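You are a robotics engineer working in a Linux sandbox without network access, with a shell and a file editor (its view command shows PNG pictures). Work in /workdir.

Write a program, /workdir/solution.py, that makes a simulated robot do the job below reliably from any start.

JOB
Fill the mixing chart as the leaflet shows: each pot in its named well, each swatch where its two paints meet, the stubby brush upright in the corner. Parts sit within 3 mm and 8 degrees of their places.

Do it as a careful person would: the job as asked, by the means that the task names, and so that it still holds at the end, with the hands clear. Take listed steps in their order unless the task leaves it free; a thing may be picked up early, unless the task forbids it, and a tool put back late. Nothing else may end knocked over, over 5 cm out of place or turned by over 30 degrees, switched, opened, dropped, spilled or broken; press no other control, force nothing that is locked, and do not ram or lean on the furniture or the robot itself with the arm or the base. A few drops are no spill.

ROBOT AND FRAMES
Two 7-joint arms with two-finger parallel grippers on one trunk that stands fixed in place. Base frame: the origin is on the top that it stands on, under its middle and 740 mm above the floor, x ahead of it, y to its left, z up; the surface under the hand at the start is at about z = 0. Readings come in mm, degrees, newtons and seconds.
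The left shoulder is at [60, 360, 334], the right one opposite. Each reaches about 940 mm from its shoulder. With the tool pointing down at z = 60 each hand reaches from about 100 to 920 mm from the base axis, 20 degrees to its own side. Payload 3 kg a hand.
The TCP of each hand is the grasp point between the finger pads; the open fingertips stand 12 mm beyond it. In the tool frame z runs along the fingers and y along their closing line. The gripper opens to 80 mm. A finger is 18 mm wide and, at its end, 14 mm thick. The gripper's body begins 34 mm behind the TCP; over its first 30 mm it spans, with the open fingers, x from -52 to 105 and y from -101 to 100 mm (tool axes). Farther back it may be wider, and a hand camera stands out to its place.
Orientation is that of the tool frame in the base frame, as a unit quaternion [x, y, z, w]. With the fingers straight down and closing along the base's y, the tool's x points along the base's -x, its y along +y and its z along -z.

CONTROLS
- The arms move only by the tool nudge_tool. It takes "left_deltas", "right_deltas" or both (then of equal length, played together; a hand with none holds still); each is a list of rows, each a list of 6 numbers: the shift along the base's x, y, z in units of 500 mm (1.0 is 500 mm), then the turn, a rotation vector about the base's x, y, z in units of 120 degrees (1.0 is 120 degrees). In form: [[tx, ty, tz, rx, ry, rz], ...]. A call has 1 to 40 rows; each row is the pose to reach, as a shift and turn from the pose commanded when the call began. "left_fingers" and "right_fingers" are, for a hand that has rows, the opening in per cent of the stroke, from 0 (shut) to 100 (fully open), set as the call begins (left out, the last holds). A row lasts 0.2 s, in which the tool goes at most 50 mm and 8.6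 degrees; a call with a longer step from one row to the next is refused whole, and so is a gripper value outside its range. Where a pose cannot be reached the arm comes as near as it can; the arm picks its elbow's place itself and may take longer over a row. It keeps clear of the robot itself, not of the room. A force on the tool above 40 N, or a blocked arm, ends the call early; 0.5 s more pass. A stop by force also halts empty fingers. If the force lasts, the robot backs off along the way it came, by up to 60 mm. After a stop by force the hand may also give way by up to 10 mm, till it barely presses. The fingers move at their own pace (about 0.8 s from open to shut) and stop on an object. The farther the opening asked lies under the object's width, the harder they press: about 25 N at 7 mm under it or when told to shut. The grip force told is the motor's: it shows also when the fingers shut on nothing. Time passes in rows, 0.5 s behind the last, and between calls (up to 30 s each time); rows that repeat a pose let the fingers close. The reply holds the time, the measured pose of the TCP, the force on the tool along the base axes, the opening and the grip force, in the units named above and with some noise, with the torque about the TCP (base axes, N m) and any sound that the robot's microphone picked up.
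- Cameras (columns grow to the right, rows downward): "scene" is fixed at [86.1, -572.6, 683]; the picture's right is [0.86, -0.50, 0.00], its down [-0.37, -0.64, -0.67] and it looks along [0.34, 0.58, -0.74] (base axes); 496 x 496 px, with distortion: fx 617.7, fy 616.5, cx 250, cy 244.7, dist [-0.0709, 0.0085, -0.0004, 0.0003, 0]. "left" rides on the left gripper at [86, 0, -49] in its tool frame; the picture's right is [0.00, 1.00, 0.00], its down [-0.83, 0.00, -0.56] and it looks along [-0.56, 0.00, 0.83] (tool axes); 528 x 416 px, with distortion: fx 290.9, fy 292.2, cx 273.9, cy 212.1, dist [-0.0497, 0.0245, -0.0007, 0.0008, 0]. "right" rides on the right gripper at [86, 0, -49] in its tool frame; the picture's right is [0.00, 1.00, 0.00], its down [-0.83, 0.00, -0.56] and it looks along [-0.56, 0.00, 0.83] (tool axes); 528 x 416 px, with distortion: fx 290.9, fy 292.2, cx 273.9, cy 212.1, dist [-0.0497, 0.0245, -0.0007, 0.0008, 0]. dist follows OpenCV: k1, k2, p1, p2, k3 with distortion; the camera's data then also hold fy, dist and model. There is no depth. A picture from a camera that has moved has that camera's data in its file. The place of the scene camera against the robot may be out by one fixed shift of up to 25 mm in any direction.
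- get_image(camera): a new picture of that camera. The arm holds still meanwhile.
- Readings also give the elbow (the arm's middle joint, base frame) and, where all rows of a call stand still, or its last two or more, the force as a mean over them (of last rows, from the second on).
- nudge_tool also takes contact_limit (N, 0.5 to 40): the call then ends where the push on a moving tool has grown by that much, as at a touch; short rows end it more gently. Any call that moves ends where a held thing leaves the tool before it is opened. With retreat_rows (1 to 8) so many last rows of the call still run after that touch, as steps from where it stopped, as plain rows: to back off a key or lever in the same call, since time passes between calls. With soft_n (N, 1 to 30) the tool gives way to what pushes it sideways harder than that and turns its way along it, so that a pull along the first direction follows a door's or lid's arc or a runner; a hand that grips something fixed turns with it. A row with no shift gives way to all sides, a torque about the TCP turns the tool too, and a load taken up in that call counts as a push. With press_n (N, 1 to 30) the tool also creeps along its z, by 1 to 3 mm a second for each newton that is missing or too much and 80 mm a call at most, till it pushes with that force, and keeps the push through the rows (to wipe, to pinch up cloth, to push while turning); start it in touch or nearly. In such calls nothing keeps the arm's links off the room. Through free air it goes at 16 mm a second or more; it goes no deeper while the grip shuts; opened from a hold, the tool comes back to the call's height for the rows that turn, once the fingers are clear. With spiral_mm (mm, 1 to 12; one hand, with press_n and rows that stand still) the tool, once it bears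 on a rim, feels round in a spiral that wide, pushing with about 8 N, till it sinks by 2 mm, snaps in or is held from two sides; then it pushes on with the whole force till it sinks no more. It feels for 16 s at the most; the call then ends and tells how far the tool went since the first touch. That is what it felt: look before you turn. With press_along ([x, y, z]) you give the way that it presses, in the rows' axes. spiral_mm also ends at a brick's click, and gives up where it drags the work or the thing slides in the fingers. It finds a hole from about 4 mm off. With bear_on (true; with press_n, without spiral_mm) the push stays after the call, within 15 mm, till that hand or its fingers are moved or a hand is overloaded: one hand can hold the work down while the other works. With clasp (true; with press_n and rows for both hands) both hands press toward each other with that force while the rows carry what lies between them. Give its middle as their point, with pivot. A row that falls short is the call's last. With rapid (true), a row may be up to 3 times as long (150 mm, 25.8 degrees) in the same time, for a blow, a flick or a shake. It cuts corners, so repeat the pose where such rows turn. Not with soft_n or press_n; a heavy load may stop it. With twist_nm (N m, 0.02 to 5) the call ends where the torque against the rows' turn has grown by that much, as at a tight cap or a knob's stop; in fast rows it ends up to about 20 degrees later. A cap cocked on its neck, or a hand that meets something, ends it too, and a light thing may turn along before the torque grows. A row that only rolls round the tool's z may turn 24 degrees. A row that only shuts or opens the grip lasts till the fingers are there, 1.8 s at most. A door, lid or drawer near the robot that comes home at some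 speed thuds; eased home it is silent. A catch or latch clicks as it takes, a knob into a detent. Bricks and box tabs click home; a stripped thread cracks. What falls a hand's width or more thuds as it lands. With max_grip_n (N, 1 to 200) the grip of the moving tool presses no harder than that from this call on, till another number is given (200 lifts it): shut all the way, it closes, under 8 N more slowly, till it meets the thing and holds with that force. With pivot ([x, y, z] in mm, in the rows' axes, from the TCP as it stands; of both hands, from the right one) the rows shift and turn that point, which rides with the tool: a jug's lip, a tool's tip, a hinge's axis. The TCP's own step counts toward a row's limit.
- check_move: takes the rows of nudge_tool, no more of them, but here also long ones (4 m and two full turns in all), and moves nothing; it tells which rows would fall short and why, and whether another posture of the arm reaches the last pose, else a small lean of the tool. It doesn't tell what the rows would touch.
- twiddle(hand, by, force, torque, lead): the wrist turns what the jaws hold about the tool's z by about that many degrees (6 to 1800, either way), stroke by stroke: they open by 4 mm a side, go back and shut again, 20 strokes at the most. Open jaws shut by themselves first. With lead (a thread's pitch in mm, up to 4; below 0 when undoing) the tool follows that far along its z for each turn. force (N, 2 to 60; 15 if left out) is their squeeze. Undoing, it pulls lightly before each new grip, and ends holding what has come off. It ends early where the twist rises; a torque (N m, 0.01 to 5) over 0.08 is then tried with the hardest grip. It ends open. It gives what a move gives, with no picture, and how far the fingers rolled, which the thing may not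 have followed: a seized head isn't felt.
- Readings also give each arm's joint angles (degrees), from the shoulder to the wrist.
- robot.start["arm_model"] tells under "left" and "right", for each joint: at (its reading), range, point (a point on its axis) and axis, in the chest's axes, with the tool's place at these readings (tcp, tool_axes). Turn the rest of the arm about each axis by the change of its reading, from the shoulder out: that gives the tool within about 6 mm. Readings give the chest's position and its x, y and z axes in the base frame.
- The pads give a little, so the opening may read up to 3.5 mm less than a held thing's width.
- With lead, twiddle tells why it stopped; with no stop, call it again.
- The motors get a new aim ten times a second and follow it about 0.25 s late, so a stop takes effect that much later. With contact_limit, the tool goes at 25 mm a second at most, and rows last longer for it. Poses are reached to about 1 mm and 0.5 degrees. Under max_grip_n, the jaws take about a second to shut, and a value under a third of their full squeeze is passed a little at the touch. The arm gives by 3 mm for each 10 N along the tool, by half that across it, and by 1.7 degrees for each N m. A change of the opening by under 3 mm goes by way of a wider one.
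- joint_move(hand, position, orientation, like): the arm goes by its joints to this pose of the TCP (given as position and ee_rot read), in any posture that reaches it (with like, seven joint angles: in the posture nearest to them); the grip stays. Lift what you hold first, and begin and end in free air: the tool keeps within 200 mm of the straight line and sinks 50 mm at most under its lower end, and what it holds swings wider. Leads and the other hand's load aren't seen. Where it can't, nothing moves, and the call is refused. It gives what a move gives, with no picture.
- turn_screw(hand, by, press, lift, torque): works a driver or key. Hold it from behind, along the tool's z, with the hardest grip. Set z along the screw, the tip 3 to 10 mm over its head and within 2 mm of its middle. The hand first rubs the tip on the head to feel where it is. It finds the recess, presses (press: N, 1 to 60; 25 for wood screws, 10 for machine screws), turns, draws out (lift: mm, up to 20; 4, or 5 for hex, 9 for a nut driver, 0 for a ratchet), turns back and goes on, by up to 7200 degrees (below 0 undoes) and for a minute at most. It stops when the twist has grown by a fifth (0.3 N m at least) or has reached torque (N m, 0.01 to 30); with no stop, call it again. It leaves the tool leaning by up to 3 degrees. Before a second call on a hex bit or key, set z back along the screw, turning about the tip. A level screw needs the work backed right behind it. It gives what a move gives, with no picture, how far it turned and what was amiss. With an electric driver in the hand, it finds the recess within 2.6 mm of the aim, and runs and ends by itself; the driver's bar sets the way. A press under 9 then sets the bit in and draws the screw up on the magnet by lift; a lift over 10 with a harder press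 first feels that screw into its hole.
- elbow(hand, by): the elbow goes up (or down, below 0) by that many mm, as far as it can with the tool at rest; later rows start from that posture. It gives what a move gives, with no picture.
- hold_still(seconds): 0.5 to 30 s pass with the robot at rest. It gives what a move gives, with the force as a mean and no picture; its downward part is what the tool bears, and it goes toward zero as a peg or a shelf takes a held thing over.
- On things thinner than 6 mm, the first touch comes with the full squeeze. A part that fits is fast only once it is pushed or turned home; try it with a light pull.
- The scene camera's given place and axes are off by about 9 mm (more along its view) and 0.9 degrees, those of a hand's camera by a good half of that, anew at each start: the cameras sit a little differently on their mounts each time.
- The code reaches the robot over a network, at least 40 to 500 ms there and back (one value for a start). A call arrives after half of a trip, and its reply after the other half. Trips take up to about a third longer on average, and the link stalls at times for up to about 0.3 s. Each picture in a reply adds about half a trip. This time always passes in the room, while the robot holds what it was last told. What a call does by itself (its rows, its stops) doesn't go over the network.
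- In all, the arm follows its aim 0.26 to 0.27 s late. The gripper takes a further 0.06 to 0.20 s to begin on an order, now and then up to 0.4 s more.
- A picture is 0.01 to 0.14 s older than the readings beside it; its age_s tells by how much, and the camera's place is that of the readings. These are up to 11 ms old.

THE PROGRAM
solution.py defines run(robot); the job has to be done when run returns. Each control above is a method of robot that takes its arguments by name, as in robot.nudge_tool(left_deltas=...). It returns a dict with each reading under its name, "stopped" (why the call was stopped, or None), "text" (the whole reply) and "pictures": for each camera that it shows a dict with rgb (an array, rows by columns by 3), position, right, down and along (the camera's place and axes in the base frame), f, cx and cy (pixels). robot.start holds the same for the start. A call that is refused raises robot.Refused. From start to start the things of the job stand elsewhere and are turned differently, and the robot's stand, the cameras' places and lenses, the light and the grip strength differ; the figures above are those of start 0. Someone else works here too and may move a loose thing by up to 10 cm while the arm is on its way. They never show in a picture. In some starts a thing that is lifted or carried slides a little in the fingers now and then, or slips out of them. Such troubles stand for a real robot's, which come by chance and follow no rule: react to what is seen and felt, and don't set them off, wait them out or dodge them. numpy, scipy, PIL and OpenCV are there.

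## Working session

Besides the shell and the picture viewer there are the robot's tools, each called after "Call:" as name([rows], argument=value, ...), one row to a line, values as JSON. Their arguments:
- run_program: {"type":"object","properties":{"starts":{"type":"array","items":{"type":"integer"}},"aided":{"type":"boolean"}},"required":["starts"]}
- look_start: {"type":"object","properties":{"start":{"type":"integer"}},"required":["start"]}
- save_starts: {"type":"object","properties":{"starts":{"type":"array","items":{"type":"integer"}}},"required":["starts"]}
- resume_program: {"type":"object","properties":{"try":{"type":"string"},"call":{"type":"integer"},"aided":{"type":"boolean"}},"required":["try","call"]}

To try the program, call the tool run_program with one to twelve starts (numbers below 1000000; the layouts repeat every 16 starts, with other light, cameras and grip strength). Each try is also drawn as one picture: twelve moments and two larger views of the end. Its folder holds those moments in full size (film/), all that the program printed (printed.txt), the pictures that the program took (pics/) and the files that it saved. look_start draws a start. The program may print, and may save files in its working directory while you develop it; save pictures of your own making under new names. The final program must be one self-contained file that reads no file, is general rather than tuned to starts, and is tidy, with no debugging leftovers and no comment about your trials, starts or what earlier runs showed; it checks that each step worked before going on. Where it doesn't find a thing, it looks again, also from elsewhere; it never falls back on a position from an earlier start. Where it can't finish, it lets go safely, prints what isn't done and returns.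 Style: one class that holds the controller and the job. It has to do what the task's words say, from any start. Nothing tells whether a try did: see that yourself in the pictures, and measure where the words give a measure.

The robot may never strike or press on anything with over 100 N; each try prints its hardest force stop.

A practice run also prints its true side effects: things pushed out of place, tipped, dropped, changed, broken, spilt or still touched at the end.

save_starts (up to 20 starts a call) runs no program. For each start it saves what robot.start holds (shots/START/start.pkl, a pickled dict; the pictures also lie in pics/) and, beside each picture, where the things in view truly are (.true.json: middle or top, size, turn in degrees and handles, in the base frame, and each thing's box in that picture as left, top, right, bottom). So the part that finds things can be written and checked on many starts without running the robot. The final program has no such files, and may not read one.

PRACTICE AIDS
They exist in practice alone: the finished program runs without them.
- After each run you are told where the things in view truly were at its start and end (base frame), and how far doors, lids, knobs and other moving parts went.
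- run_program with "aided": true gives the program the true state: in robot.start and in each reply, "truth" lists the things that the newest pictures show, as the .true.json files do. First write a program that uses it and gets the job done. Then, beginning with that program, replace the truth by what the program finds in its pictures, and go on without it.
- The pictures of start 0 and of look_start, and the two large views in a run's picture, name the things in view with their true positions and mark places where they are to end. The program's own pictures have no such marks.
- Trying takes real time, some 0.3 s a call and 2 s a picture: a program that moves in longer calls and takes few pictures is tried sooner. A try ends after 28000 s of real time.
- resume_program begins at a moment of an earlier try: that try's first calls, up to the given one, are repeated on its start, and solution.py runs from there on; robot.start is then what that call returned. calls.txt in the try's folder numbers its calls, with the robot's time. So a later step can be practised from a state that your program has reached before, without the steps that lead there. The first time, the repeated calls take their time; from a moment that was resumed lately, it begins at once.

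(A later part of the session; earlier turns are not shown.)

View /workdir/pics/m.png

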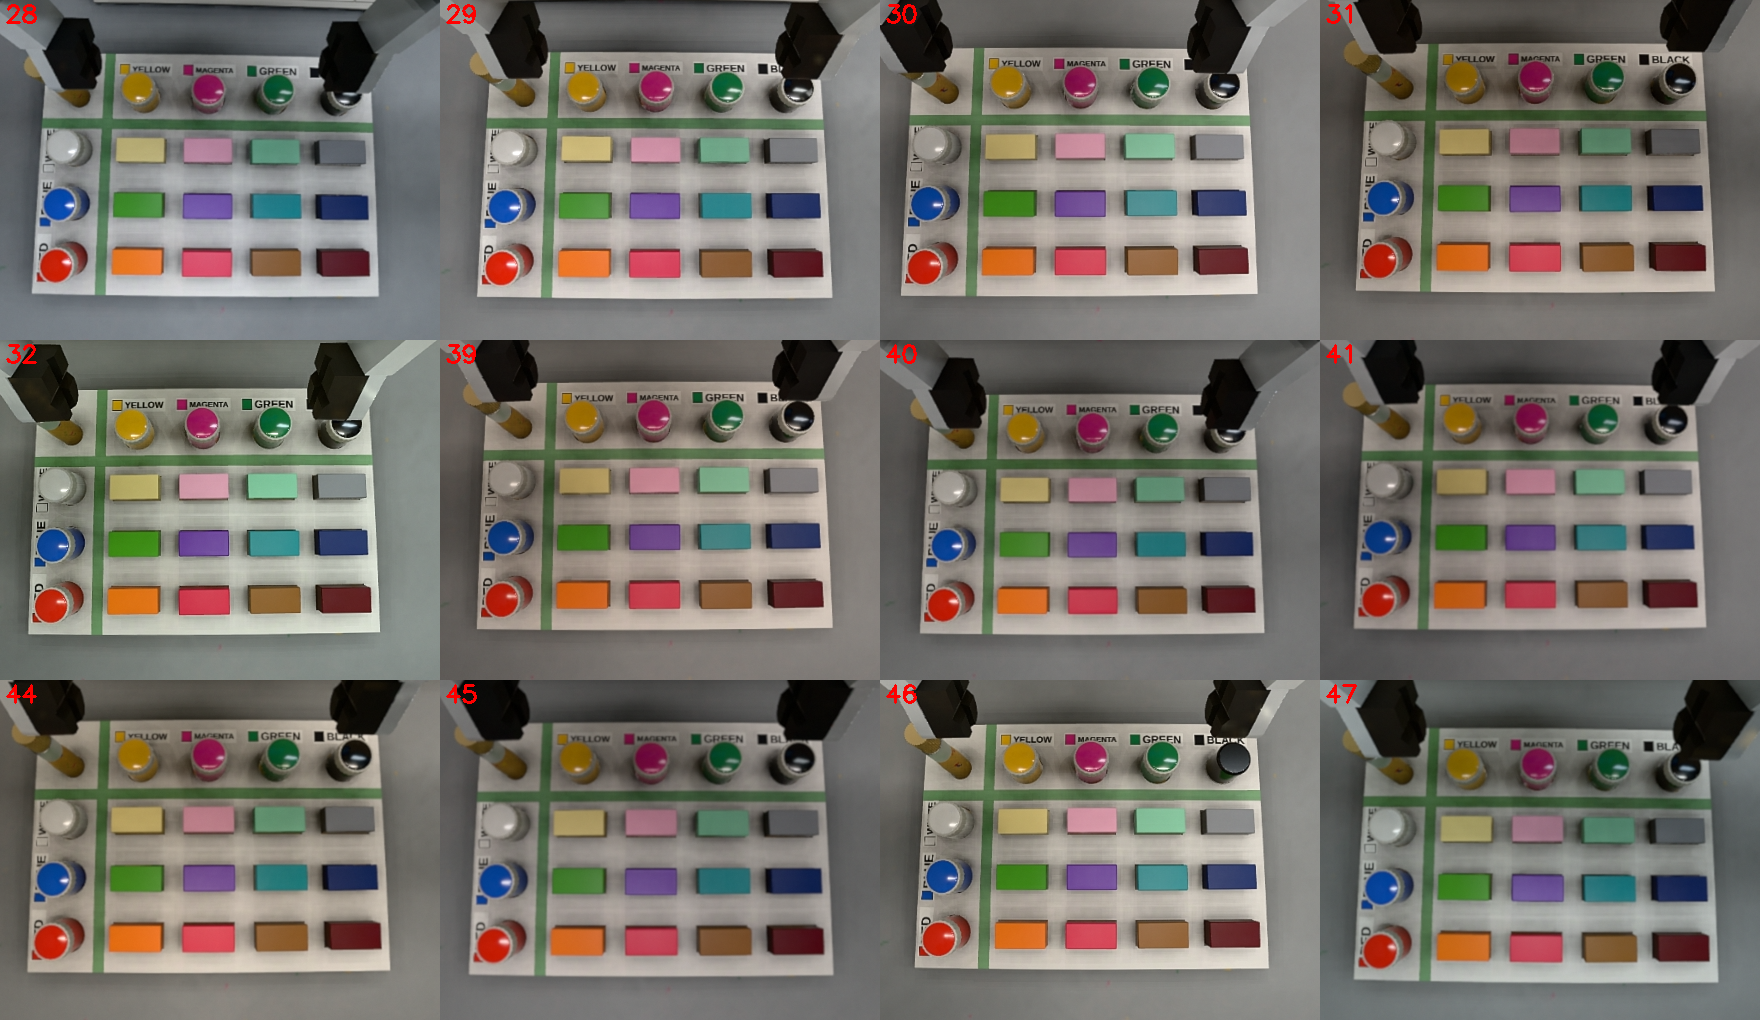

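```bash
cd /workdir; cat src/a_head.py src/b_init.py src/c_vision.py
```

```text
"""Fills the paint mixing chart with two arms, guided by the cameras on the hands.

Lengths are in mm and angles in degrees. A frame is a 4 x 4 pose, in the base frame unless its name says otherwise.
"""
from itertools import product
from types import SimpleNamespace as Record

import cv2
import numpy as np
from numpy.linalg import inv, norm
from scipy.optimize import least_squares, linear_sum_assignment
from scipy.sparse.csgraph import dijkstra
from scipy.spatial.transform import Rotation

HANDS = {"left": 1, "right": -1}
UP = np.array([0.0, 0.0, 1.0])
DOWN = np.diag([-1.0, 1.0, -1.0, 1.0])
STROKE, HOVER = 80.0, 50.0

# The chart's frame lies in the middle of its top, with x to the reader's right and y away from the reader.
BOARD = np.array([320.0, 228.0, 22.0])
DEPTH, PLAY = 8.0, 1.15
COLUMNS, ROWS, CORNER = (-62, 0, 62, 124), (18, -32, -82), (-125, 70)
LEAFLET, LEAN = (420.0, 297.0), 30.0

# A part's frame lies in its middle, with z up. A swatch is drawn by rectangles (height, what they lack of its size),
# a round part by rings (height, radius, whether an edge shows there).
SIZE = {"swatch": np.array([44.0, 22.0, 20.0]), "pot": np.array([30.0, 30.0, 35.0]),
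        "brush": np.array([20.0, 20.0, 80.0])}
RECTANGLES = ((0.4, 1.0), (5.4, 0.15), (19.8, 0.3))
RINGS = {"pot": ((1.8, 14.6, 1), (26.6, 15.1, 1), (34.1, 15.05, 1), (34.6, 13.4, 1)),
         "brush": ((1.3, 10.0, 1), (32, 9.9, 0), (45.8, 8.6, 1), (61.8, 8.65, 1), (80, 9.05, 1))}
GRIP_HEIGHT = {"swatch": 21.5, "pot": 26.0, "brush": 53.0}

# Rounds of ever more awkward grasps: the fingers' tilts, skews, shifts and gaps, and the cost that ends the search.
GRASPS = (((0,), (0,), (0,), (16,), 90),
          ((-15, 0, 15, 28), (0,), (0,), (16, 10), 90),
          ((-28, 40, 48, 54), (0,), (0,), (16,), 300),
          ((0, -20, 20, 40, 48, 54, 60), (0, -8, 8, -16, 16, -28, 28), (0, -9, 9), (10,), 0))

# The leaflet's steps: kind, place on the chart, and colour in linear light against the table's.
PARTS = {
    "yellow pot": ("pot", (COLUMNS[0], CORNER[1]), (4.4, 2.35, 0.01)),
    "magenta pot": ("pot", (COLUMNS[1], CORNER[1]), (3.6, 0.1, 1.15)),
    "green pot": ("pot", (COLUMNS[2], CORNER[1]), (0.01, 0.92, 0.26)),
    "black pot": ("pot", (COLUMNS[3], CORNER[1]), (0.02, 0.02, 0.02)),
    "white pot": ("pot", (CORNER[0], ROWS[0]), (3.9, 3.8, 3.6)),
    "blue pot": ("pot", (CORNER[0], ROWS[1]), (0.01, 0.48, 2.9)),
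    "red pot": ("pot", (CORNER[0], ROWS[2]), (3.8, 0.06, 0.01)),
    "cream swatch": ("swatch", (COLUMNS[0], ROWS[0]), (3.7, 2.95, 1.25)),
    "pale pink swatch": ("swatch", (COLUMNS[1], ROWS[0]), (3.75, 1.75, 2.35)),
    "mint swatch": ("swatch", (COLUMNS[2], ROWS[0]), (1.07, 2.6, 1.67)),
    "grey swatch": ("swatch", (COLUMNS[3], ROWS[0]), (0.95, 0.96, 1.03)),
    "leaf green swatch": ("swatch", (COLUMNS[0], ROWS[1]), (0.24, 1.4, 0.03)),
    "violet swatch": ("swatch", (COLUMNS[1], ROWS[1]), (0.63, 0.12, 1.62)),
    "teal swatch": ("swatch", (COLUMNS[2], ROWS[1]), (0.01, 1.16, 1.3)),
    "navy swatch": ("swatch", (COLUMNS[3], ROWS[1]), (0.02, 0.1, 0.6)),
    "orange swatch": ("swatch", (COLUMNS[0], ROWS[2]), (3.8, 0.8, 0.02)),
    "crimson swatch": ("swatch", (COLUMNS[1], ROWS[2]), (2.9, 0.03, 0.25)),
    "brown swatch": ("swatch", (COLUMNS[2], ROWS[2]), (1.07, 0.36, 0.02)),
    "maroon swatch": ("swatch", (COLUMNS[3], ROWS[2]), (0.52, 0.01, 0.04)),
    "brush": ("brush", CORNER, (2.4, 1.15, 0.08)),
}
PAINT, WOOD, LID, STEEL, BRISTLE = (np.nan,) * 3, (1.7, 0.95, 0.3), (3.3, 3.2, 2.9), (1.1, 1.1, 1.1), (2.2, 1.45, 0.45)


def pose(place=(0, 0, 0), yaw=0, pitch=0, roll=0):
    """Frames from places and angles; arrays give a stack of them."""
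    angles = np.stack(np.broadcast_arrays(yaw, pitch, roll), -1)
    frame = np.tile(np.eye(4), np.broadcast_shapes(np.shape(place)[:-1], angles.shape[:-1]) + (1, 1))
    frame[..., :3, :3] = Rotation.from_euler("ZYX", angles, degrees=True).as_matrix()
    frame[..., :3, 3] = place
    return frame


def apply(frame, points):
    return np.asarray(points, float) @ np.swapaxes(frame[..., :3, :3], -1, -2) + frame[..., None, :3, 3]


def moved(frame, step):
    """The frame shifted by step[:3] and turned about its own origin by the rotation vector step[3:]."""
    result = frame.copy()
    result[:3, :3] = Rotation.from_rotvec(step[3:], degrees=True).as_matrix() @ frame[:3, :3]
    result[:3, 3] += step[:3]
    return result


def between(start, end):
    """The step that moves one frame into the other."""
    turn = Rotation.from_matrix(end[..., :3, :3] @ np.swapaxes(start[..., :3, :3], -1, -2))
    return np.concatenate([end[..., :3, 3] - start[..., :3, 3], turn.as_rotvec(degrees=True)], -1)


def raised(frame, height):
    return pose(UP * height) @ frame


def level_axes(tool):
    """Level axes across and along the fingers' closing line, and the upright."""
    across = unit(np.cross(UP, tool[:3, 1]))
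    return np.c_[across, np.cross(UP, across), UP]


def bearing(vector):
    return np.degrees(np.arctan2(vector[1], vector[0]))


def unit(vectors):
    return vectors / (norm(vectors, axis=-1, keepdims=True) + 1e-12)


def grid(*axes):
    return np.stack(np.meshgrid(*axes, indexing="ij"), -1).reshape(-1, len(axes)).astype(float)


def span(reach, step):
    return np.arange(-reach, reach + step / 2, step)


def solid(frame, size, radius=0.0, pad=0.0):
    """A box whose upright edges are rounded by radius, to be kept clear of by pad."""
    return Record(frame=frame, half=np.asarray(size, float) / 2, radius=radius, pad=pad)


def block(low, high, **shape):
    return solid(pose(np.add(low, high) / 2), np.subtract(high, low), **shape)


class MixingChart:
    """Sees the table, plans the arms' moves and fills the chart in the leaflet's order."""

    def __init__(self, robot):
        self.robot = robot
        self.state = dict(robot.start)
        self.models = {hand: {key: np.array(value, float) for key, value in robot.start["arm_model"][hand].items()}
                       for hand in HANDS}
        self.shapes, self.skins = self.draw_shapes(), self.draw_skins()
        self.fix = {hand: pose() for hand in HANDS}
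        self.camera = inv(self.tool("right")) @ self.develop("right", robot.start["pictures"]["right"]).mount
        self.board = self.leaflet = None
        self.walls, self.table_edge, self.margin = [680.0, 540.0], -700.0, 25.0
        self.frames, self.lost, self.shunned, self.biases = {}, {}, [], {}
        self.active = self.load = self.aim = self.way_out = None

    # ---- Pictures and edge models ----

    @staticmethod
    def draw_shapes():
        """Edge samples of each shape: point, tangent and the normals of the two faces that meet there."""
        axes = np.eye(3)

        def rectangle(middle, size, gap, face=None):
            rows = []
            for i, side in product((0, 1), (-1, 1)):
                count = round(size[1 - i] / gap)
                for share in (np.arange(count) + 0.5) / count - 0.5:
                    point = middle + axes[i] * side * size[i] / 2 + axes[1 - i] * share * size[1 - i]
                    rows.append((point, axes[1 - i], axes[i] * side, axes[i] * side if face is None else face))
            return rows

        def circle(middle, radius, gap, face=None):
            turns = np.linspace(0, 2 * np.pi, round(2 * np.pi * radius / gap), endpoint=False)
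            outs = np.c_[np.cos(turns), np.sin(turns), 0 * turns]
            return [(middle + radius * out, np.cross(UP, out), out, out if face is None else face) for out in outs]

        size = SIZE["swatch"]
        shapes = {"swatch": [], "pot": [], "brush": [], "board": rectangle(0 * UP, BOARD, 12)}
        for (height, lack), face in zip(RECTANGLES, (-UP, None, UP)):
            shapes["swatch"] += rectangle(UP * (height - size[2] / 2), size - lack, 3.6, face)
        for x, y, z in product((-1, 1), (-1, 1), (-0.3, 0, 0.3, 0.6)):
            shapes["swatch"].append(((size - 0.15) / 2 * (x, y, z), UP, axes[0] * x, axes[1] * y))
        for kind, rings in RINGS.items():
            for height, radius, sharp in rings:
                face = -UP if height < 3 else UP if height > SIZE[kind][2] - 2 else None
                shapes[kind] += circle(UP * (height - SIZE[kind][2] / 2), radius, 3.2, face) * sharp
        for kind, place, _ in PARTS.values():
            middle, hole = np.array([*place, 0.0]), SIZE[kind] + PLAY
            shapes["board"] += circle(middle, hole[0] / 2, 5) if kind in RINGS else rectangle(middle, hole, 6)
        shapes["leaflet"] = rectangle(np.array([0, LEAFLET[1] / 2, 0]), LEAFLET, 8)
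        shapes["wall"] = [(axes[0] * x, axes[0], UP, UP) for x in span(400, 10)]
        shapes = {kind: np.array(rows).transpose(1, 0, 2) for kind, rows in shapes.items()}
        shapes["board"][2:] = shapes["leaflet"][2:] = UP
        shapes["pot"][2:, shapes["pot"][0, :, 2] == shapes["pot"][0, :, 2].max()] = UP
        return shapes

    @staticmethod
    def draw_skins():
        """Surface samples of each part: point, normal and colour."""
        size, skins = SIZE["swatch"], {"swatch": [], "pot": [], "brush": []}
        for x, y in grid((-0.3, 0, 0.3), (-0.25, 0, 0.25)):
            for kind, top, bottom in (("swatch", PAINT, WOOD), ("pot", PAINT, PAINT), ("brush", BRISTLE, PAINT)):
                skins[kind] += [(SIZE[kind] * (x, y, 0.5), UP, top), (SIZE[kind] * (x, y, -0.5), -UP, bottom)]
        for out, share in product(pose(yaw=np.arange(4) * 90)[:, :3, 0], (-0.3, 0, 0.3)):
            for height, colour in ((2.7, WOOD), (10, PAINT), (16, PAINT)):
                point = size * (out / 2 + np.cross(UP, out) * share - UP / 2) + UP * height
                skins["swatch"].append((point, out, colour))
        bands = {"pot": {6: PAINT, 13: PAINT, 21: PAINT, 31: LID},
                 "brush": {8: PAINT, 22: PAINT, 37: PAINT, 54: STEEL, 67: BRISTLE, 74: BRISTLE}}
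        for kind, out in product(bands, pose(yaw=np.arange(12) * 30)[:, :3, 0]):
            for height, colour in bands[kind].items():
                skins[kind].append((SIZE[kind] * (out * 0.48 - UP / 2) + UP * height, out, colour))
        return {kind: np.array(rows).transpose(1, 0, 2) for kind, rows in skins.items()}

    def outline(self, kind, frames, eye):
        """For a stack of frames: the shape's edge points, their tangents, and which of them face the eye."""
        points, tangents, one, other = self.shapes[kind]
        eyes = apply(inv(frames), [eye])
        sight = unit(eyes - points)
        facing = np.maximum((sight * one).sum(-1), (sight * other).sum(-1)) > 0.1
        points, tangents = (np.broadcast_to(a, sight.shape) for a in (points, tangents))
        if kind in RINGS:
            heights, sides = grid(np.arange(2, SIZE[kind][2], 3.2), (-1, 1)).T
            radii, away = np.interp(heights, *np.transpose(RINGS[kind])[:2]), norm(eyes[..., :2], axis=-1)
            turns = np.arctan2(eyes[..., 1], eyes[..., 0]) + sides * np.arccos(np.minimum(radii / away, 1))
            limb = np.stack([radii * np.cos(turns), radii * np.sin(turns),
                             0 * turns + heights - SIZE[kind][2] / 2], -1)
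            points, tangents = np.hstack([points, limb]), np.hstack([tangents, 0 * limb + UP])
            facing = np.hstack([facing, away > radii + 0.2 * abs(eyes[..., 2])])
        return apply(frames, points), tangents @ frames[:, :3, :3].transpose(0, 2, 1), facing

    def develop(self, hand, picture):
        """A picture as a view: undistorted, in linear light, with the camera's frame and the fingers before it."""
        lens = np.array([[picture["f"], 0, picture["cx"] - 0.5], [0, picture["fy"], picture["cy"] - 0.5], [0, 0, 1]])
        light = (picture["rgb"].astype(np.float32) / 255) ** 2.2
        maps = cv2.initUndistortRectifyMap(lens, np.array(picture["dist"]), None, lens, light.shape[1::-1], cv2.CV_32F)
        light = cv2.GaussianBlur(cv2.remap(light, *maps, cv2.INTER_CUBIC, borderMode=cv2.BORDER_REPLICATE), (0, 0), 0.6)
        mount = pose(picture["position"])
        mount[:3, :3] = Rotation.from_matrix(np.c_[picture["right"], picture["down"], picture["along"]]).as_matrix()
        tool, width = self.tool(hand), self.state[hand + "_width"]
        fingers = [solid(tool @ pose((0, side * (width / 2 + out), z)), size) for side in (-1, 1)
                   for out, z, size in ((7, 1, (20, 15, 24)), (16, -22, (24, 26, 26)))]
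        return Record(hand=hand, light=np.maximum(light, 0), lens=lens, mount=mount, frame=mount @ self.fix[hand],
                      fingers=fingers, dark=0.05 * float(np.median(light)), fields={})

    @staticmethod
    def project(view, points):
        rays = (points - view.frame[:3, 3]) @ view.frame[:3, :3] @ view.lens.T
        return rays[..., :2] / np.maximum(rays[..., 2:], 1.0)

    @staticmethod
    def sample(image, pixels):
        pixels = pixels.astype(np.float32)
        return cv2.remap(image, pixels[..., 0], pixels[..., 1], cv2.INTER_LINEAR)

    def visible(self, view, points, solids):
        """Which points lie within the picture with none of the solids or fingers in the line of sight."""
        flat, bodies, eye = points.reshape(-1, 3), [*solids, *view.fingers], view.frame[:3, 3]
        frames, halves = np.array([body.frame for body in bodies]), np.array([body.half for body in bodies])
        eyes = ((eye - frames[:, None, :3, 3]) @ frames[:, :3, :3])[:, 0]

        def hidden(targets, which, slack):
            rays = frames[which, :3, :3].transpose(0, 2, 1) @ (targets - eye).T + 1e-9
            middle, half = -eyes[which, :, None] / rays, (halves[which, :, None] + slack) / abs(rays)
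            enter, leave = (middle - half).max(1), (middle + half).min(1)
            return (enter < leave) & (enter < 0.998) & (leave > 0)

        centre = flat.mean(0, keepdims=True)
        near = hidden(centre, slice(None), norm(flat - centre, axis=1).max() + 1)[:, 0]
        (u, v), (height, width) = self.project(view, flat).T, view.light.shape[:2]
        shown = (u > 5) & (u < width - 6) & (v > 5) & (v < height - 6) & ~hidden(flat, near, 0).any(0)
        return shown.reshape(points.shape[:-1])

    def trace(self, view, kind, frames, solids):
        """The shape's edges in the picture: points, pixels, normals there, and which of them can be seen."""
        points, tangents, facing = self.outline(kind, frames, view.frame[:3, 3])
        pixels = self.project(view, points)
        normals = unit((self.project(view, points + 0.1 * tangents) - pixels) @ [[0, 1], [-1, 0]])
        return points, pixels, normals, facing & self.visible(view, points, solids)

    @staticmethod
    def edge_field(view, scale):
        """Edge directions as vectors of double angle: 1 long on a clear edge, fading over about scale pixels."""
        if scale not in view.fields:
            image = cv2.GaussianBlur(np.log(view.light + view.dark), (0, 0), 0.3 * scale)
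            down, right = np.array(np.gradient(image, axis=(0, 1))) * np.sqrt(scale)
            thin = cv2.Canny((1000 * right).astype(np.int16), (1000 * down).astype(np.int16), 35, 50, L2gradient=True)
            field = np.dstack([(right ** 2 - down ** 2).sum(-1), 2 * (right * down).sum(-1)])
            field *= (thin > 0)[..., None] / (norm(field, axis=-1, keepdims=True) + 0.08 ** 2)
            field = cv2.GaussianBlur(field.astype(np.float32), (0, 0), scale) * (2.8 * scale)
            view.fields[scale] = field / np.maximum(norm(field, axis=-1, keepdims=True), 1)
        return view.fields[scale]

    def support(self, kind, frames, views, solids, shifts=np.zeros((1, 3)), grain=1.0):
        """How well the views bear out each frame at each shift (0 to 1), and how many edge samples each one shows."""
        total, count = np.zeros((len(frames), len(shifts))), np.zeros((len(frames), 1))
        for view in views:
            _, pixels, normals, shown = self.trace(view, kind, frames, solids)
            middle = frames[:, :3, 3].mean(0)
            offsets = (self.project(view, middle + shifts) - self.project(view, middle)).astype(np.float32)
            scale = grain * view.lens[0, 0] / norm(middle - view.frame[:3, 3])
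            field = self.edge_field(view, max(1, round(2 * scale) / 2))
            doubled = np.stack([normals[..., 0] ** 2 - normals[..., 1] ** 2, 2 * normals.prod(-1)], -1)
            for i in np.flatnonzero(shown.any(1)):
                u, v = pixels[i, shown[i]].T.astype(np.float32)
                found = cv2.remap(field, offsets[:, :1] + u, offsets[:, 1:] + v, cv2.INTER_LINEAR)
                total[i] += found.reshape(len(shifts), -1) @ doubled[i, shown[i]].ravel().astype(np.float32)
            count[:, 0] += shown.sum(1)
        return total / (count + 5), count

    def search(self, kind, frames, views, solids, shifts, grain=1.0):
        """The best supported of all the frames at all the shifts, and its support."""
        scores, _ = self.support(kind, frames, views, solids, shifts, grain)
        i, j = np.unravel_index(scores.argmax(), scores.shape)
        return pose(shifts[j]) @ frames[i], scores[i, j]

    def match_edges(self, view, kind, frame, solids, reach):
        """Per edge sample: its point, pixels of offset per mm it moves, the offset to the edge seen, and a weight."""
        points, pixels, normals, shown = (a[0] for a in self.trace(view, kind, frame[None], solids))
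        if not shown.any():
            return np.zeros((0, 3)), np.zeros((0, 3)), np.zeros(0), np.zeros(0)
        points, pixels, normals = points[shown], pixels[shown], normals[shown]
        reach = max(1.5, round(reach * view.lens[0, 0] / norm(frame[:3, 3] - view.frame[:3, 3])))
        steps = span(reach + 1, 0.5)
        light = self.sample(view.light, pixels[:, None] + steps[:, None] * normals[:, None])
        slope = norm((light[:, 2:] - light[:, :-2]) / (light.mean(1, keepdims=True) + view.dark), axis=-1)
        before, here, after = slope[:, :-2], slope[:, 1:-1], slope[:, 2:]
        peaks = (here >= before) & (here > after)
        merit = peaks * here / (here + 0.3) * np.exp(-(steps[2:-2] / reach) ** 2)
        offsets = steps[2:-2] + 0.25 * (before - after) / np.minimum(before - 2 * here + after, -1e-9)
        best = np.arange(len(points)), merit.argmax(1)
        rates = np.c_[normals, -(normals * pixels).sum(1)] @ view.lens @ view.frame[:3, :3].T
        rates /= ((points - view.frame[:3, 3]) @ view.frame[:3, 2])[:, None]
        return points, rates, (peaks * offsets)[best], (peaks * here ** 2 / (here ** 2 + 0.1 ** 2))[best]

    @staticmethod
    def lever(points, rates, origin):
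        """Pixels of offset for each part of a step about the origin."""
        return np.c_[rates, np.radians(np.cross(points - origin, rates))]

    @staticmethod
    def solve(rates, offsets, weights, prior, drift, width):
        """A robust least-squares step, drawn back by the prior toward where the fit began."""
        step = np.zeros(len(prior))
        for _ in range(4):
            weighted = rates.T * weights / (1 + ((offsets - rates @ step) / width) ** 2)
            step = np.linalg.solve(weighted @ rates + prior, weighted @ offsets - prior @ drift)
        return step

    def fit(self, kind, start, views, solids, spread=(9, 9, 0.01, 0.01, 0.01, 20), axes=np.eye(3)):
        """Fits a shape to the edges seen; spread says how free it is along and about the axes."""
        turn = np.kron(np.eye(2), axes)
        prior, frame = turn @ np.diag(np.power(spread, -2.0)) @ turn.T, start
        for reach in (3, 2, 1.5, 1, 0.7, 0.7) if views else ():
            matches = [self.match_edges(view, kind, frame, solids, reach) for view in views]
            points, rates, offsets, weights = (np.concatenate(a) for a in zip(*matches))
            rates = self.lever(points, rates, frame[:3, 3])
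            frame = moved(frame, self.solve(rates, offsets, weights, prior, between(start, frame), 0.7 * reach))
        return frame, self.support(kind, frame[None], views, solids)[0].item()

    def refine(self, kind, start, views, solids):
        """Fits a part; unless it lies flat on the table, its height and lean may change if that fits much better."""
        kept = free = self.fit(kind, start, views, solids)
        if 0.2 < kept[1] < 0.7 and (self.lowest(kind, start) > 5 or 0.01 < abs(start[2, 2]) < 0.9999):
            for _ in range(2):
                free = self.fit(kind, free[0], views, solids, (9, 9, 4, 10, 10, 20))
        floor = BOARD[2] - DEPTH if self.over_board(start[:3, 3]) else 0
        return free if free[1] > kept[1] + 0.08 and self.lowest(kind, free[0]) > floor - 2 else kept

    def spot_board(self, view, near, reach, turn, solids=(), spread=(30, 30, 15, 2, 2, 10)):
        """The board's frame as one view shows it, sought around a guess, or None."""
        frames, gap = near @ pose(yaw=span(turn, 2)), min(4, reach / 8)
        best, _ = self.search("board", frames, [view], solids, grid(span(reach, gap), span(reach, gap), 0), 0.75 * gap)
        for frame in (best, near):
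            for _ in range(3):
                frame, support = self.fit("board", frame, [view], solids, spread)
            if support > 0.5:
                return frame
        return None

    def calibrate(self, sightings):
        """Finds the board and the error of each camera's mount from (view, board as seen in it) pairs."""
        corners = grid((-1, 1), (-1, 1), 0) * BOARD / 3
        eyes = [(view, apply(inv(view.frame) @ seen, corners)) for view, seen in sightings]

        def unpack(x):
            fixes = {hand: moved(pose(), step) for hand, step in zip(HANDS, x[4:].reshape(2, 6))}
            return self.board @ pose(x[:3], x[3]), fixes

        def misfit(x):
            board, fixes = unpack(x)
            gaps = [apply(view.mount @ fixes[view.hand], seen) - apply(board, corners) for view, seen in eyes]
            return np.r_[np.ravel(gaps), x * np.r_[0, 0, 10, 0, np.tile(np.repeat([0.02, 0.2], 3), 2)]]

        self.board, self.fix = unpack(least_squares(misfit, np.zeros(16), loss="soft_l1", f_scale=0.3).x)
```

```bash
cd /workdir; cat src/d_world.py; cat build.sh; cat src/z_final.py
```

```text
    # ---- What stands where ----

    def fixtures(self):
        """The room and the robot's own stand, with the leaflet and the board once they are found."""
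        solids = [block((-2000, -2000, -100), (2000, 2000, 0)),
                  block((self.walls[0], -2000, 0), (3000, 2000, 2000), pad=self.margin),
                  block((-2000, self.walls[1], 0), (2000, 3000, 2000), pad=self.margin + 5),
                  block((-50, -50, 0), (50, 50, 90), radius=50, pad=4),
                  block((-100, -28, 85), (74, 28, 132), pad=4),
                  solid(pose((-55, 0, 475), pitch=-9), (36, 36, 720), radius=18, pad=10)]
        for y in (model["point"][0][1] for model in self.models.values()):
            solids += [block((-94, y - 96, 0), (134, y + 96, 28), radius=72, pad=2),
                       block((-80, y - 72, 0), (130, y + 72, 140), radius=70, pad=2),
                       block((-5, y - 65, 140), (125, y + 65, 400), radius=65, pad=2)]
        if self.leaflet is not None:
            solids.append(solid(self.leaflet @ pose((0, LEAFLET[1] / 2, -75)), (*LEAFLET, 150), pad=self.margin))
        else:
            solids.append(block((400, -2000, 0), (3000, 2000, 285)))
        if self.board is not None:
            solids.append(solid(raised(self.board, -BOARD[2] / 2), BOARD + (5, 5, 0)))
        return solids

    def solids(self, but=None):
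        """The fixtures and all known parts except one."""
        return self.fixtures() + [self.body_of(name, frame) for name, frame in self.frames.items() if name != but]

    @staticmethod
    def body_of(name, frame):
        kind = PARTS[name][0]
        return solid(frame, SIZE[kind], SIZE[kind][0] / 2 * (kind in RINGS), pad=1.5)

    def slot(self, name, yaws=0):
        """The frame of a part that sits in its place."""
        kind, place, _ = PARTS[name]
        return self.board @ pose((*place, SIZE[kind][2] / 2 - DEPTH), yaws)

    def seated(self, name):
        if name not in self.frames:
            return False
        local, limit = inv(self.slot(name)) @ self.frames[name], np.cos(np.radians(5))
        square = PARTS[name][0] in RINGS or abs(local[0, 0]) > limit
        return norm(local[:3, 3]) < 2.5 and local[2, 2] > limit and square

    def vacant(self, name):
        """Whether no other part lies in or across a part's place."""
        others = [self.body_of(other, frame) for other, frame in self.frames.items() if other != name]
        return self.distance(apply(self.slot(name), self.skins[PARTS[name][0]][0] * 0.9), others).min() > 0

    @staticmethod
    def lowest(kind, frames):
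        """The height of a part's lowest point."""
        upward = abs(frames[..., 2, :3])
        if kind in RINGS:
            upward = upward * (0, 0, 1) + norm(upward[..., :2], axis=-1, keepdims=True) * (1, 0, 0)
        return frames[..., 2, 3] - upward @ SIZE[kind] / 2

    def settled(self, kind, frame):
        """The frame in which a part comes to rest on the table from there."""
        up = np.eye(3)[abs(frame[2, :3]).argmax()] if kind == "swatch" or abs(frame[2, 2]) > 0.7 else (1, 1, 0)
        turn = Rotation.align_vectors([UP], [frame[:3, :3] @ (frame[2, :3] * up)])[0].as_rotvec(degrees=True)
        frame = moved(frame, np.r_[0, 0, 0, turn])
        return raised(frame, -self.lowest(kind, frame))

    def over_board(self, points, border=0.0):
        return (abs(apply(inv(self.board), np.atleast_2d(points))[:, :2]) < BOARD[:2] / 2 + border).all(1)

    def move_board(self, seen):
        """Takes the board to be where it was seen, together with all that lies on it."""
        board = pose((*seen[:2, 3], BOARD[2]), bearing(seen[:3, 0]))
        for name, frame in self.frames.items():
            if self.over_board(frame[:3, 3]):
                self.frames[name] = board @ inv(self.board) @ frame
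        self.board = board

    def table_points(self, gap):
        points = grid(np.arange(30, self.walls[0] - 10, gap), np.arange(self.walls[1] - 20, -700, -gap), 0)
        return points[points[:, 1] > self.table_edge]

    def tiles(self, near, reach):
        """Points around which a part may lie, on the table and on the board, the nearest first."""
        points = self.table_points(36)
        points = np.vstack([points[~self.over_board(points, -15)], points[self.over_board(points, 15)] + UP * BOARD[2]])
        distances = norm((points - near)[:, :2], axis=1)
        return points[np.argsort(distances)[:np.count_nonzero(distances < reach)]]

    def colour_costs(self, kind, frames, views, solids):
        """How ill each name's colours suit each frame, whatever the shade and the sheen; 0 is a perfect match."""
        names = [name for name in PARTS if PARTS[name][0] == kind]
        points, normals, colours = self.skins[kind]
        colours = np.where(np.isnan(colours), np.array([PARTS[name][2] for name in names])[:, None], colours)
        shade, sheen = grid(span(2.5, 0.5), (0, 0.04, 0.1, 0.2, 0.35)).T
        total, count = np.zeros((len(names), len(frames))), np.full(len(frames), 1e-6)
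        for view in views:
            table = self.table_points(25)
            table = table[self.visible(view, table + UP, solids)]
            table = table[np.argsort(norm(table - frames[0, :3, 3], axis=1))[:80]]
            if len(table) < 10:
                continue
            grey = np.median(self.sample(view.light, self.project(view, table[None]))[0], 0)
            for i, frame in enumerate(frames):
                spots, outs = apply(frame, points), normals @ frame[:3, :3].T
                facing = (unit(view.frame[:3, 3] - spots) * outs).sum(1)
                use = (facing > 0.3) & self.visible(view, spots, solids)
                if use.any():
                    seen = self.sample(view.light, self.project(view, spots[None, use]))[0] / grey
                    level = np.maximum(outs[use, 2:], 0)
                    gain = (0.4 + 0.6 * level) * np.exp(shade * (0.4 - 0.25 * level))
                    expected = colours[:, use, None] * gain[..., None] + sheen[:, None]
                    misfit = (np.log((expected + 0.1) / (seen[:, None] + 0.1)) ** 2).sum(-1) / 0.15 ** 2
                    total[:, i] += np.log1p((misfit + 0.5 * shade ** 2 + 3 * sheen).min(-1)) @ facing[use]
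                    count[i] += facing[use].sum()
        return dict(zip(names, (total + 9e-6) / count))

    def rests(self, kind, tumbled):
        """Stacks of ways a part can lie on the plane z = 0, flat or at any lean, as far as its outline tells."""
        if tumbled:
            step, rolls = {"swatch": (15, np.arange(0, 90, 15)), "pot": (15, 0), "brush": (7.5, 0)}[kind]
            stacks = [pose((0, 0, 0), *grid(np.arange(0, 360, step), np.arange(0, 91, step), rolls).T)]
        else:
            stacks = [pose(yaw=np.arange(0, 180, 10) if kind == "swatch" else [0]),
                      pose(yaw=np.arange(0, 180, 6 if kind == "brush" else 12), pitch=90)]
        return [pose(np.outer(-self.lowest(kind, frames), UP)) @ frames for frames in stacks]

    def identify(self, kind, frame, views, solids):
        """Fits a part near a frame, tells by its colours which way up it is, and rates how sure the find is."""
        frame, _ = self.refine(kind, frame, views, solids)
        frames = frame @ pose(roll=np.arange(0, 360, 180 if kind in RINGS else 90))
        frames[:, 2, 3] += self.lowest(kind, frame) - self.lowest(kind, frames)
        costs = self.colour_costs(kind, frames, views, solids)
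        least = np.min(list(costs.values()), 0)
        best = np.argmin(least + 0.25 * (frames[:, 2, 2] < 0.9))
        frame, support = self.refine(kind, frames[best], views, solids)
        return [Record(name=name, frame=frame, merit=support - 0.15 * cost[best] - 0.05 * (frame[2, 2] < 0.9))
                for name, cost in costs.items() if cost[best] < min(least[best] + 0.6, 3.2)]

    def views_of(self, point, views, solids, count):
        probes = point + grid((-12, 12), (-12, 12), 0)
        shown = [self.visible(view, probes, solids).mean() for view in views]
        order = np.argsort([norm(view.frame[:3, 3] - point) * (2 - share) for view, share in zip(views, shown)])
        return [views[i] for i in order if shown[i] > 0][:count]

    def clutter(self, tile, views):
        """How much outline that is neither known nor a straight line the views show around a point of the table."""
        solids = [solid(body.frame, 2 * body.half + 6) for body in self.solids()]
        probes, amounts = tile + grid(span(30, 2), span(30, 2), 15), []
        for view in self.views_of(tile + UP * 20, views, self.fixtures(), 2):
            field = self.sample(self.edge_field(view, 1), self.project(view, probes[None]))[0]
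            field *= self.visible(view, probes, solids)[:, None]
            amounts.append(norm(field, axis=1).mean() - norm(field.mean(0)))
        return max(amounts, default=0)

    def has_room(self, kind, frame):
        return self.distance(apply(frame, self.skins[kind][0] * 0.5) + 5 * UP, self.solids()).min() > 0

    def scan(self, views, tiles, least, tumbled=False):
        """Looks for the parts that are not known within the tiles, and takes finds of at least that merit."""
        finds, gap = [], 4 if tumbled else 3

        def accept(bar):
            for find in sorted(finds, key=lambda entry: -entry.merit):
                if find.merit > bar and find.name not in self.frames and self.has_room(PARTS[find.name][0], find.frame):
                    self.frames[find.name] = find.frame
                    self.lost.pop(find.name, None)

        for tile in tiles:
            wanted = sorted({PARTS[name][0] for name in PARTS if name not in self.frames})
            if not wanted or self.clutter(tile, views) < 0.04:
                continue
            solids = self.solids()
            seen = self.views_of(tile + UP * 20, views, solids, 3)
            heights = 0 if tile[2] == 0 else (12, 6, 0, -4, -DEPTH) if tumbled else (0, -DEPTH)
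            shifts = grid(span(21, gap), span(21, gap), heights)
            for kind, frames in ((kind, frames) for kind in wanted for frames in self.rests(kind, tumbled)):
                frame, support = self.search(kind, pose(tile) @ frames, seen[:2 + tumbled], solids, shifts, 0.57 * gap)
                if support > 0.3 and self.has_room(kind, frame):
                    finds += self.identify(kind, frame, seen, solids)
            accept(0.45)
        accept(least)

    def lose(self, name):
        self.lost[name] = self.frames.pop(name)[:3, 3]

    def track(self, name, views, least):
        """Fits a part anew; it counts as lost if it isn't about where it was, or has left its place on the chart."""
        kind, old, solids, seated = PARTS[name][0], self.frames[name], self.solids(name), self.seated(name)
        turns = span(16, 4) if kind == "swatch" or old[2, 2] < 0.9 else [0]
        frames = pose(old[:3, 3], turns) @ pose(-old[:3, 3]) @ old
        frame = old if seated else self.search(kind, frames, views, solids, grid(span(6, 1), span(6, 1), 0))[0]
        self.frames[name], support = self.refine(kind, frame, views, solids)
        if support < least or (seated and not self.seated(name)):
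            self.lose(name)
        elif seated:
            self.frames[name] = old

    def review(self, views, needed=(), least=0.45):
        """Checks the needed parts, and all loose ones that the views show well."""
        for name, frame in list(self.frames.items()):
            near = [view for view in views if norm(view.frame[:3, 3] - frame[:3, 3]) < 300]
            if name in needed:
                self.track(name, views, least)
            elif not self.seated(name):
                if self.support(PARTS[name][0], frame[None], near, self.solids(name))[1] > 50:
                    self.track(name, near, 0.25)

    def sort_names(self, views):
        """Deals out the names of the known parts anew where their colours, taken together, clearly ask for it."""
        table = np.full((len(self.frames), len(PARTS)), 99.0)
        for row, (name, frame) in zip(table, self.frames.items()):
            solids = self.solids(name)
            seen = self.views_of(frame[:3, 3] + UP * 20, views, solids, 3)
            for other, cost in self.colour_costs(PARTS[name][0], frame[None], seen, solids).items():
                row[list(PARTS).index(other)] = cost.item() - 0.5 * (other == name)
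        self.frames = dict(zip((list(PARTS)[i] for i in linear_sum_assignment(table)[1]), self.frames.values()))

    @staticmethod
    def distance(points, solids):
        """From each point to the nearest of the solids, less its pad."""
        nearest = np.full(points.shape[:-1], np.inf)
        for body in solids:
            local = abs((points - body.frame[:3, 3]) @ body.frame[:3, :3]) - body.half
            x, y, z = local[..., 0] + body.radius, local[..., 1] + body.radius, local[..., 2]
            flat = np.hypot(np.maximum(x, 0), np.maximum(y, 0)) + np.minimum(np.maximum(x, y), 0) - body.radius
            gap = np.hypot(np.maximum(flat, 0), np.maximum(z, 0)) + np.minimum(np.maximum(flat, z), 0)
            nearest = np.minimum(nearest, gap - body.pad)
        return nearest

    def spot_leaflet(self, views):
        """The leaflet's frame, sought behind the board, or None."""
        u, v, yaw = grid(span(168, 12), np.arange(120, 300, 9), span(12, 4)).T
        frames = raised(self.board, 5 - BOARD[2]) @ pose(np.c_[u, v, 0 * u], yaw, 0, 90 - LEAN)
        frame, _ = self.search("leaflet", frames, views, [], np.zeros((1, 3)), grain=7)
        frames = pose(frame[:3, 3], span(3, 1)) @ pose(-frame[:3, 3]) @ frame
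        frame, _ = self.search("leaflet", frames, views, [], grid(span(14, 2), span(14, 2), 0), grain=3)
        frame, support = self.fit("leaflet", frame, views, [], (9, 9, 1, 1, 1, 3))
        return frame if support > 0.45 else None

    def spot_line(self, views, frames):
        """The first of the frames at which a long straight edge runs along the table, or None."""
        solids = self.fixtures()[3:]
        support = self.support("wall", frames, views, solids, grain=3)[0][:, 0]
        found = np.flatnonzero(support > max(0.2, 0.6 * support.max()))
        return frames[found[0], :3, 3] if len(found) else None

#!/bin/bash
cd /workdir/src; cat [a-y]_*.py z_${1:-debug}.py $2 > ../solution.py; python3 -m py_compile ../solution.py && wc -l ../solution.py
def run(robot):
    MixingChart(robot).run()
```

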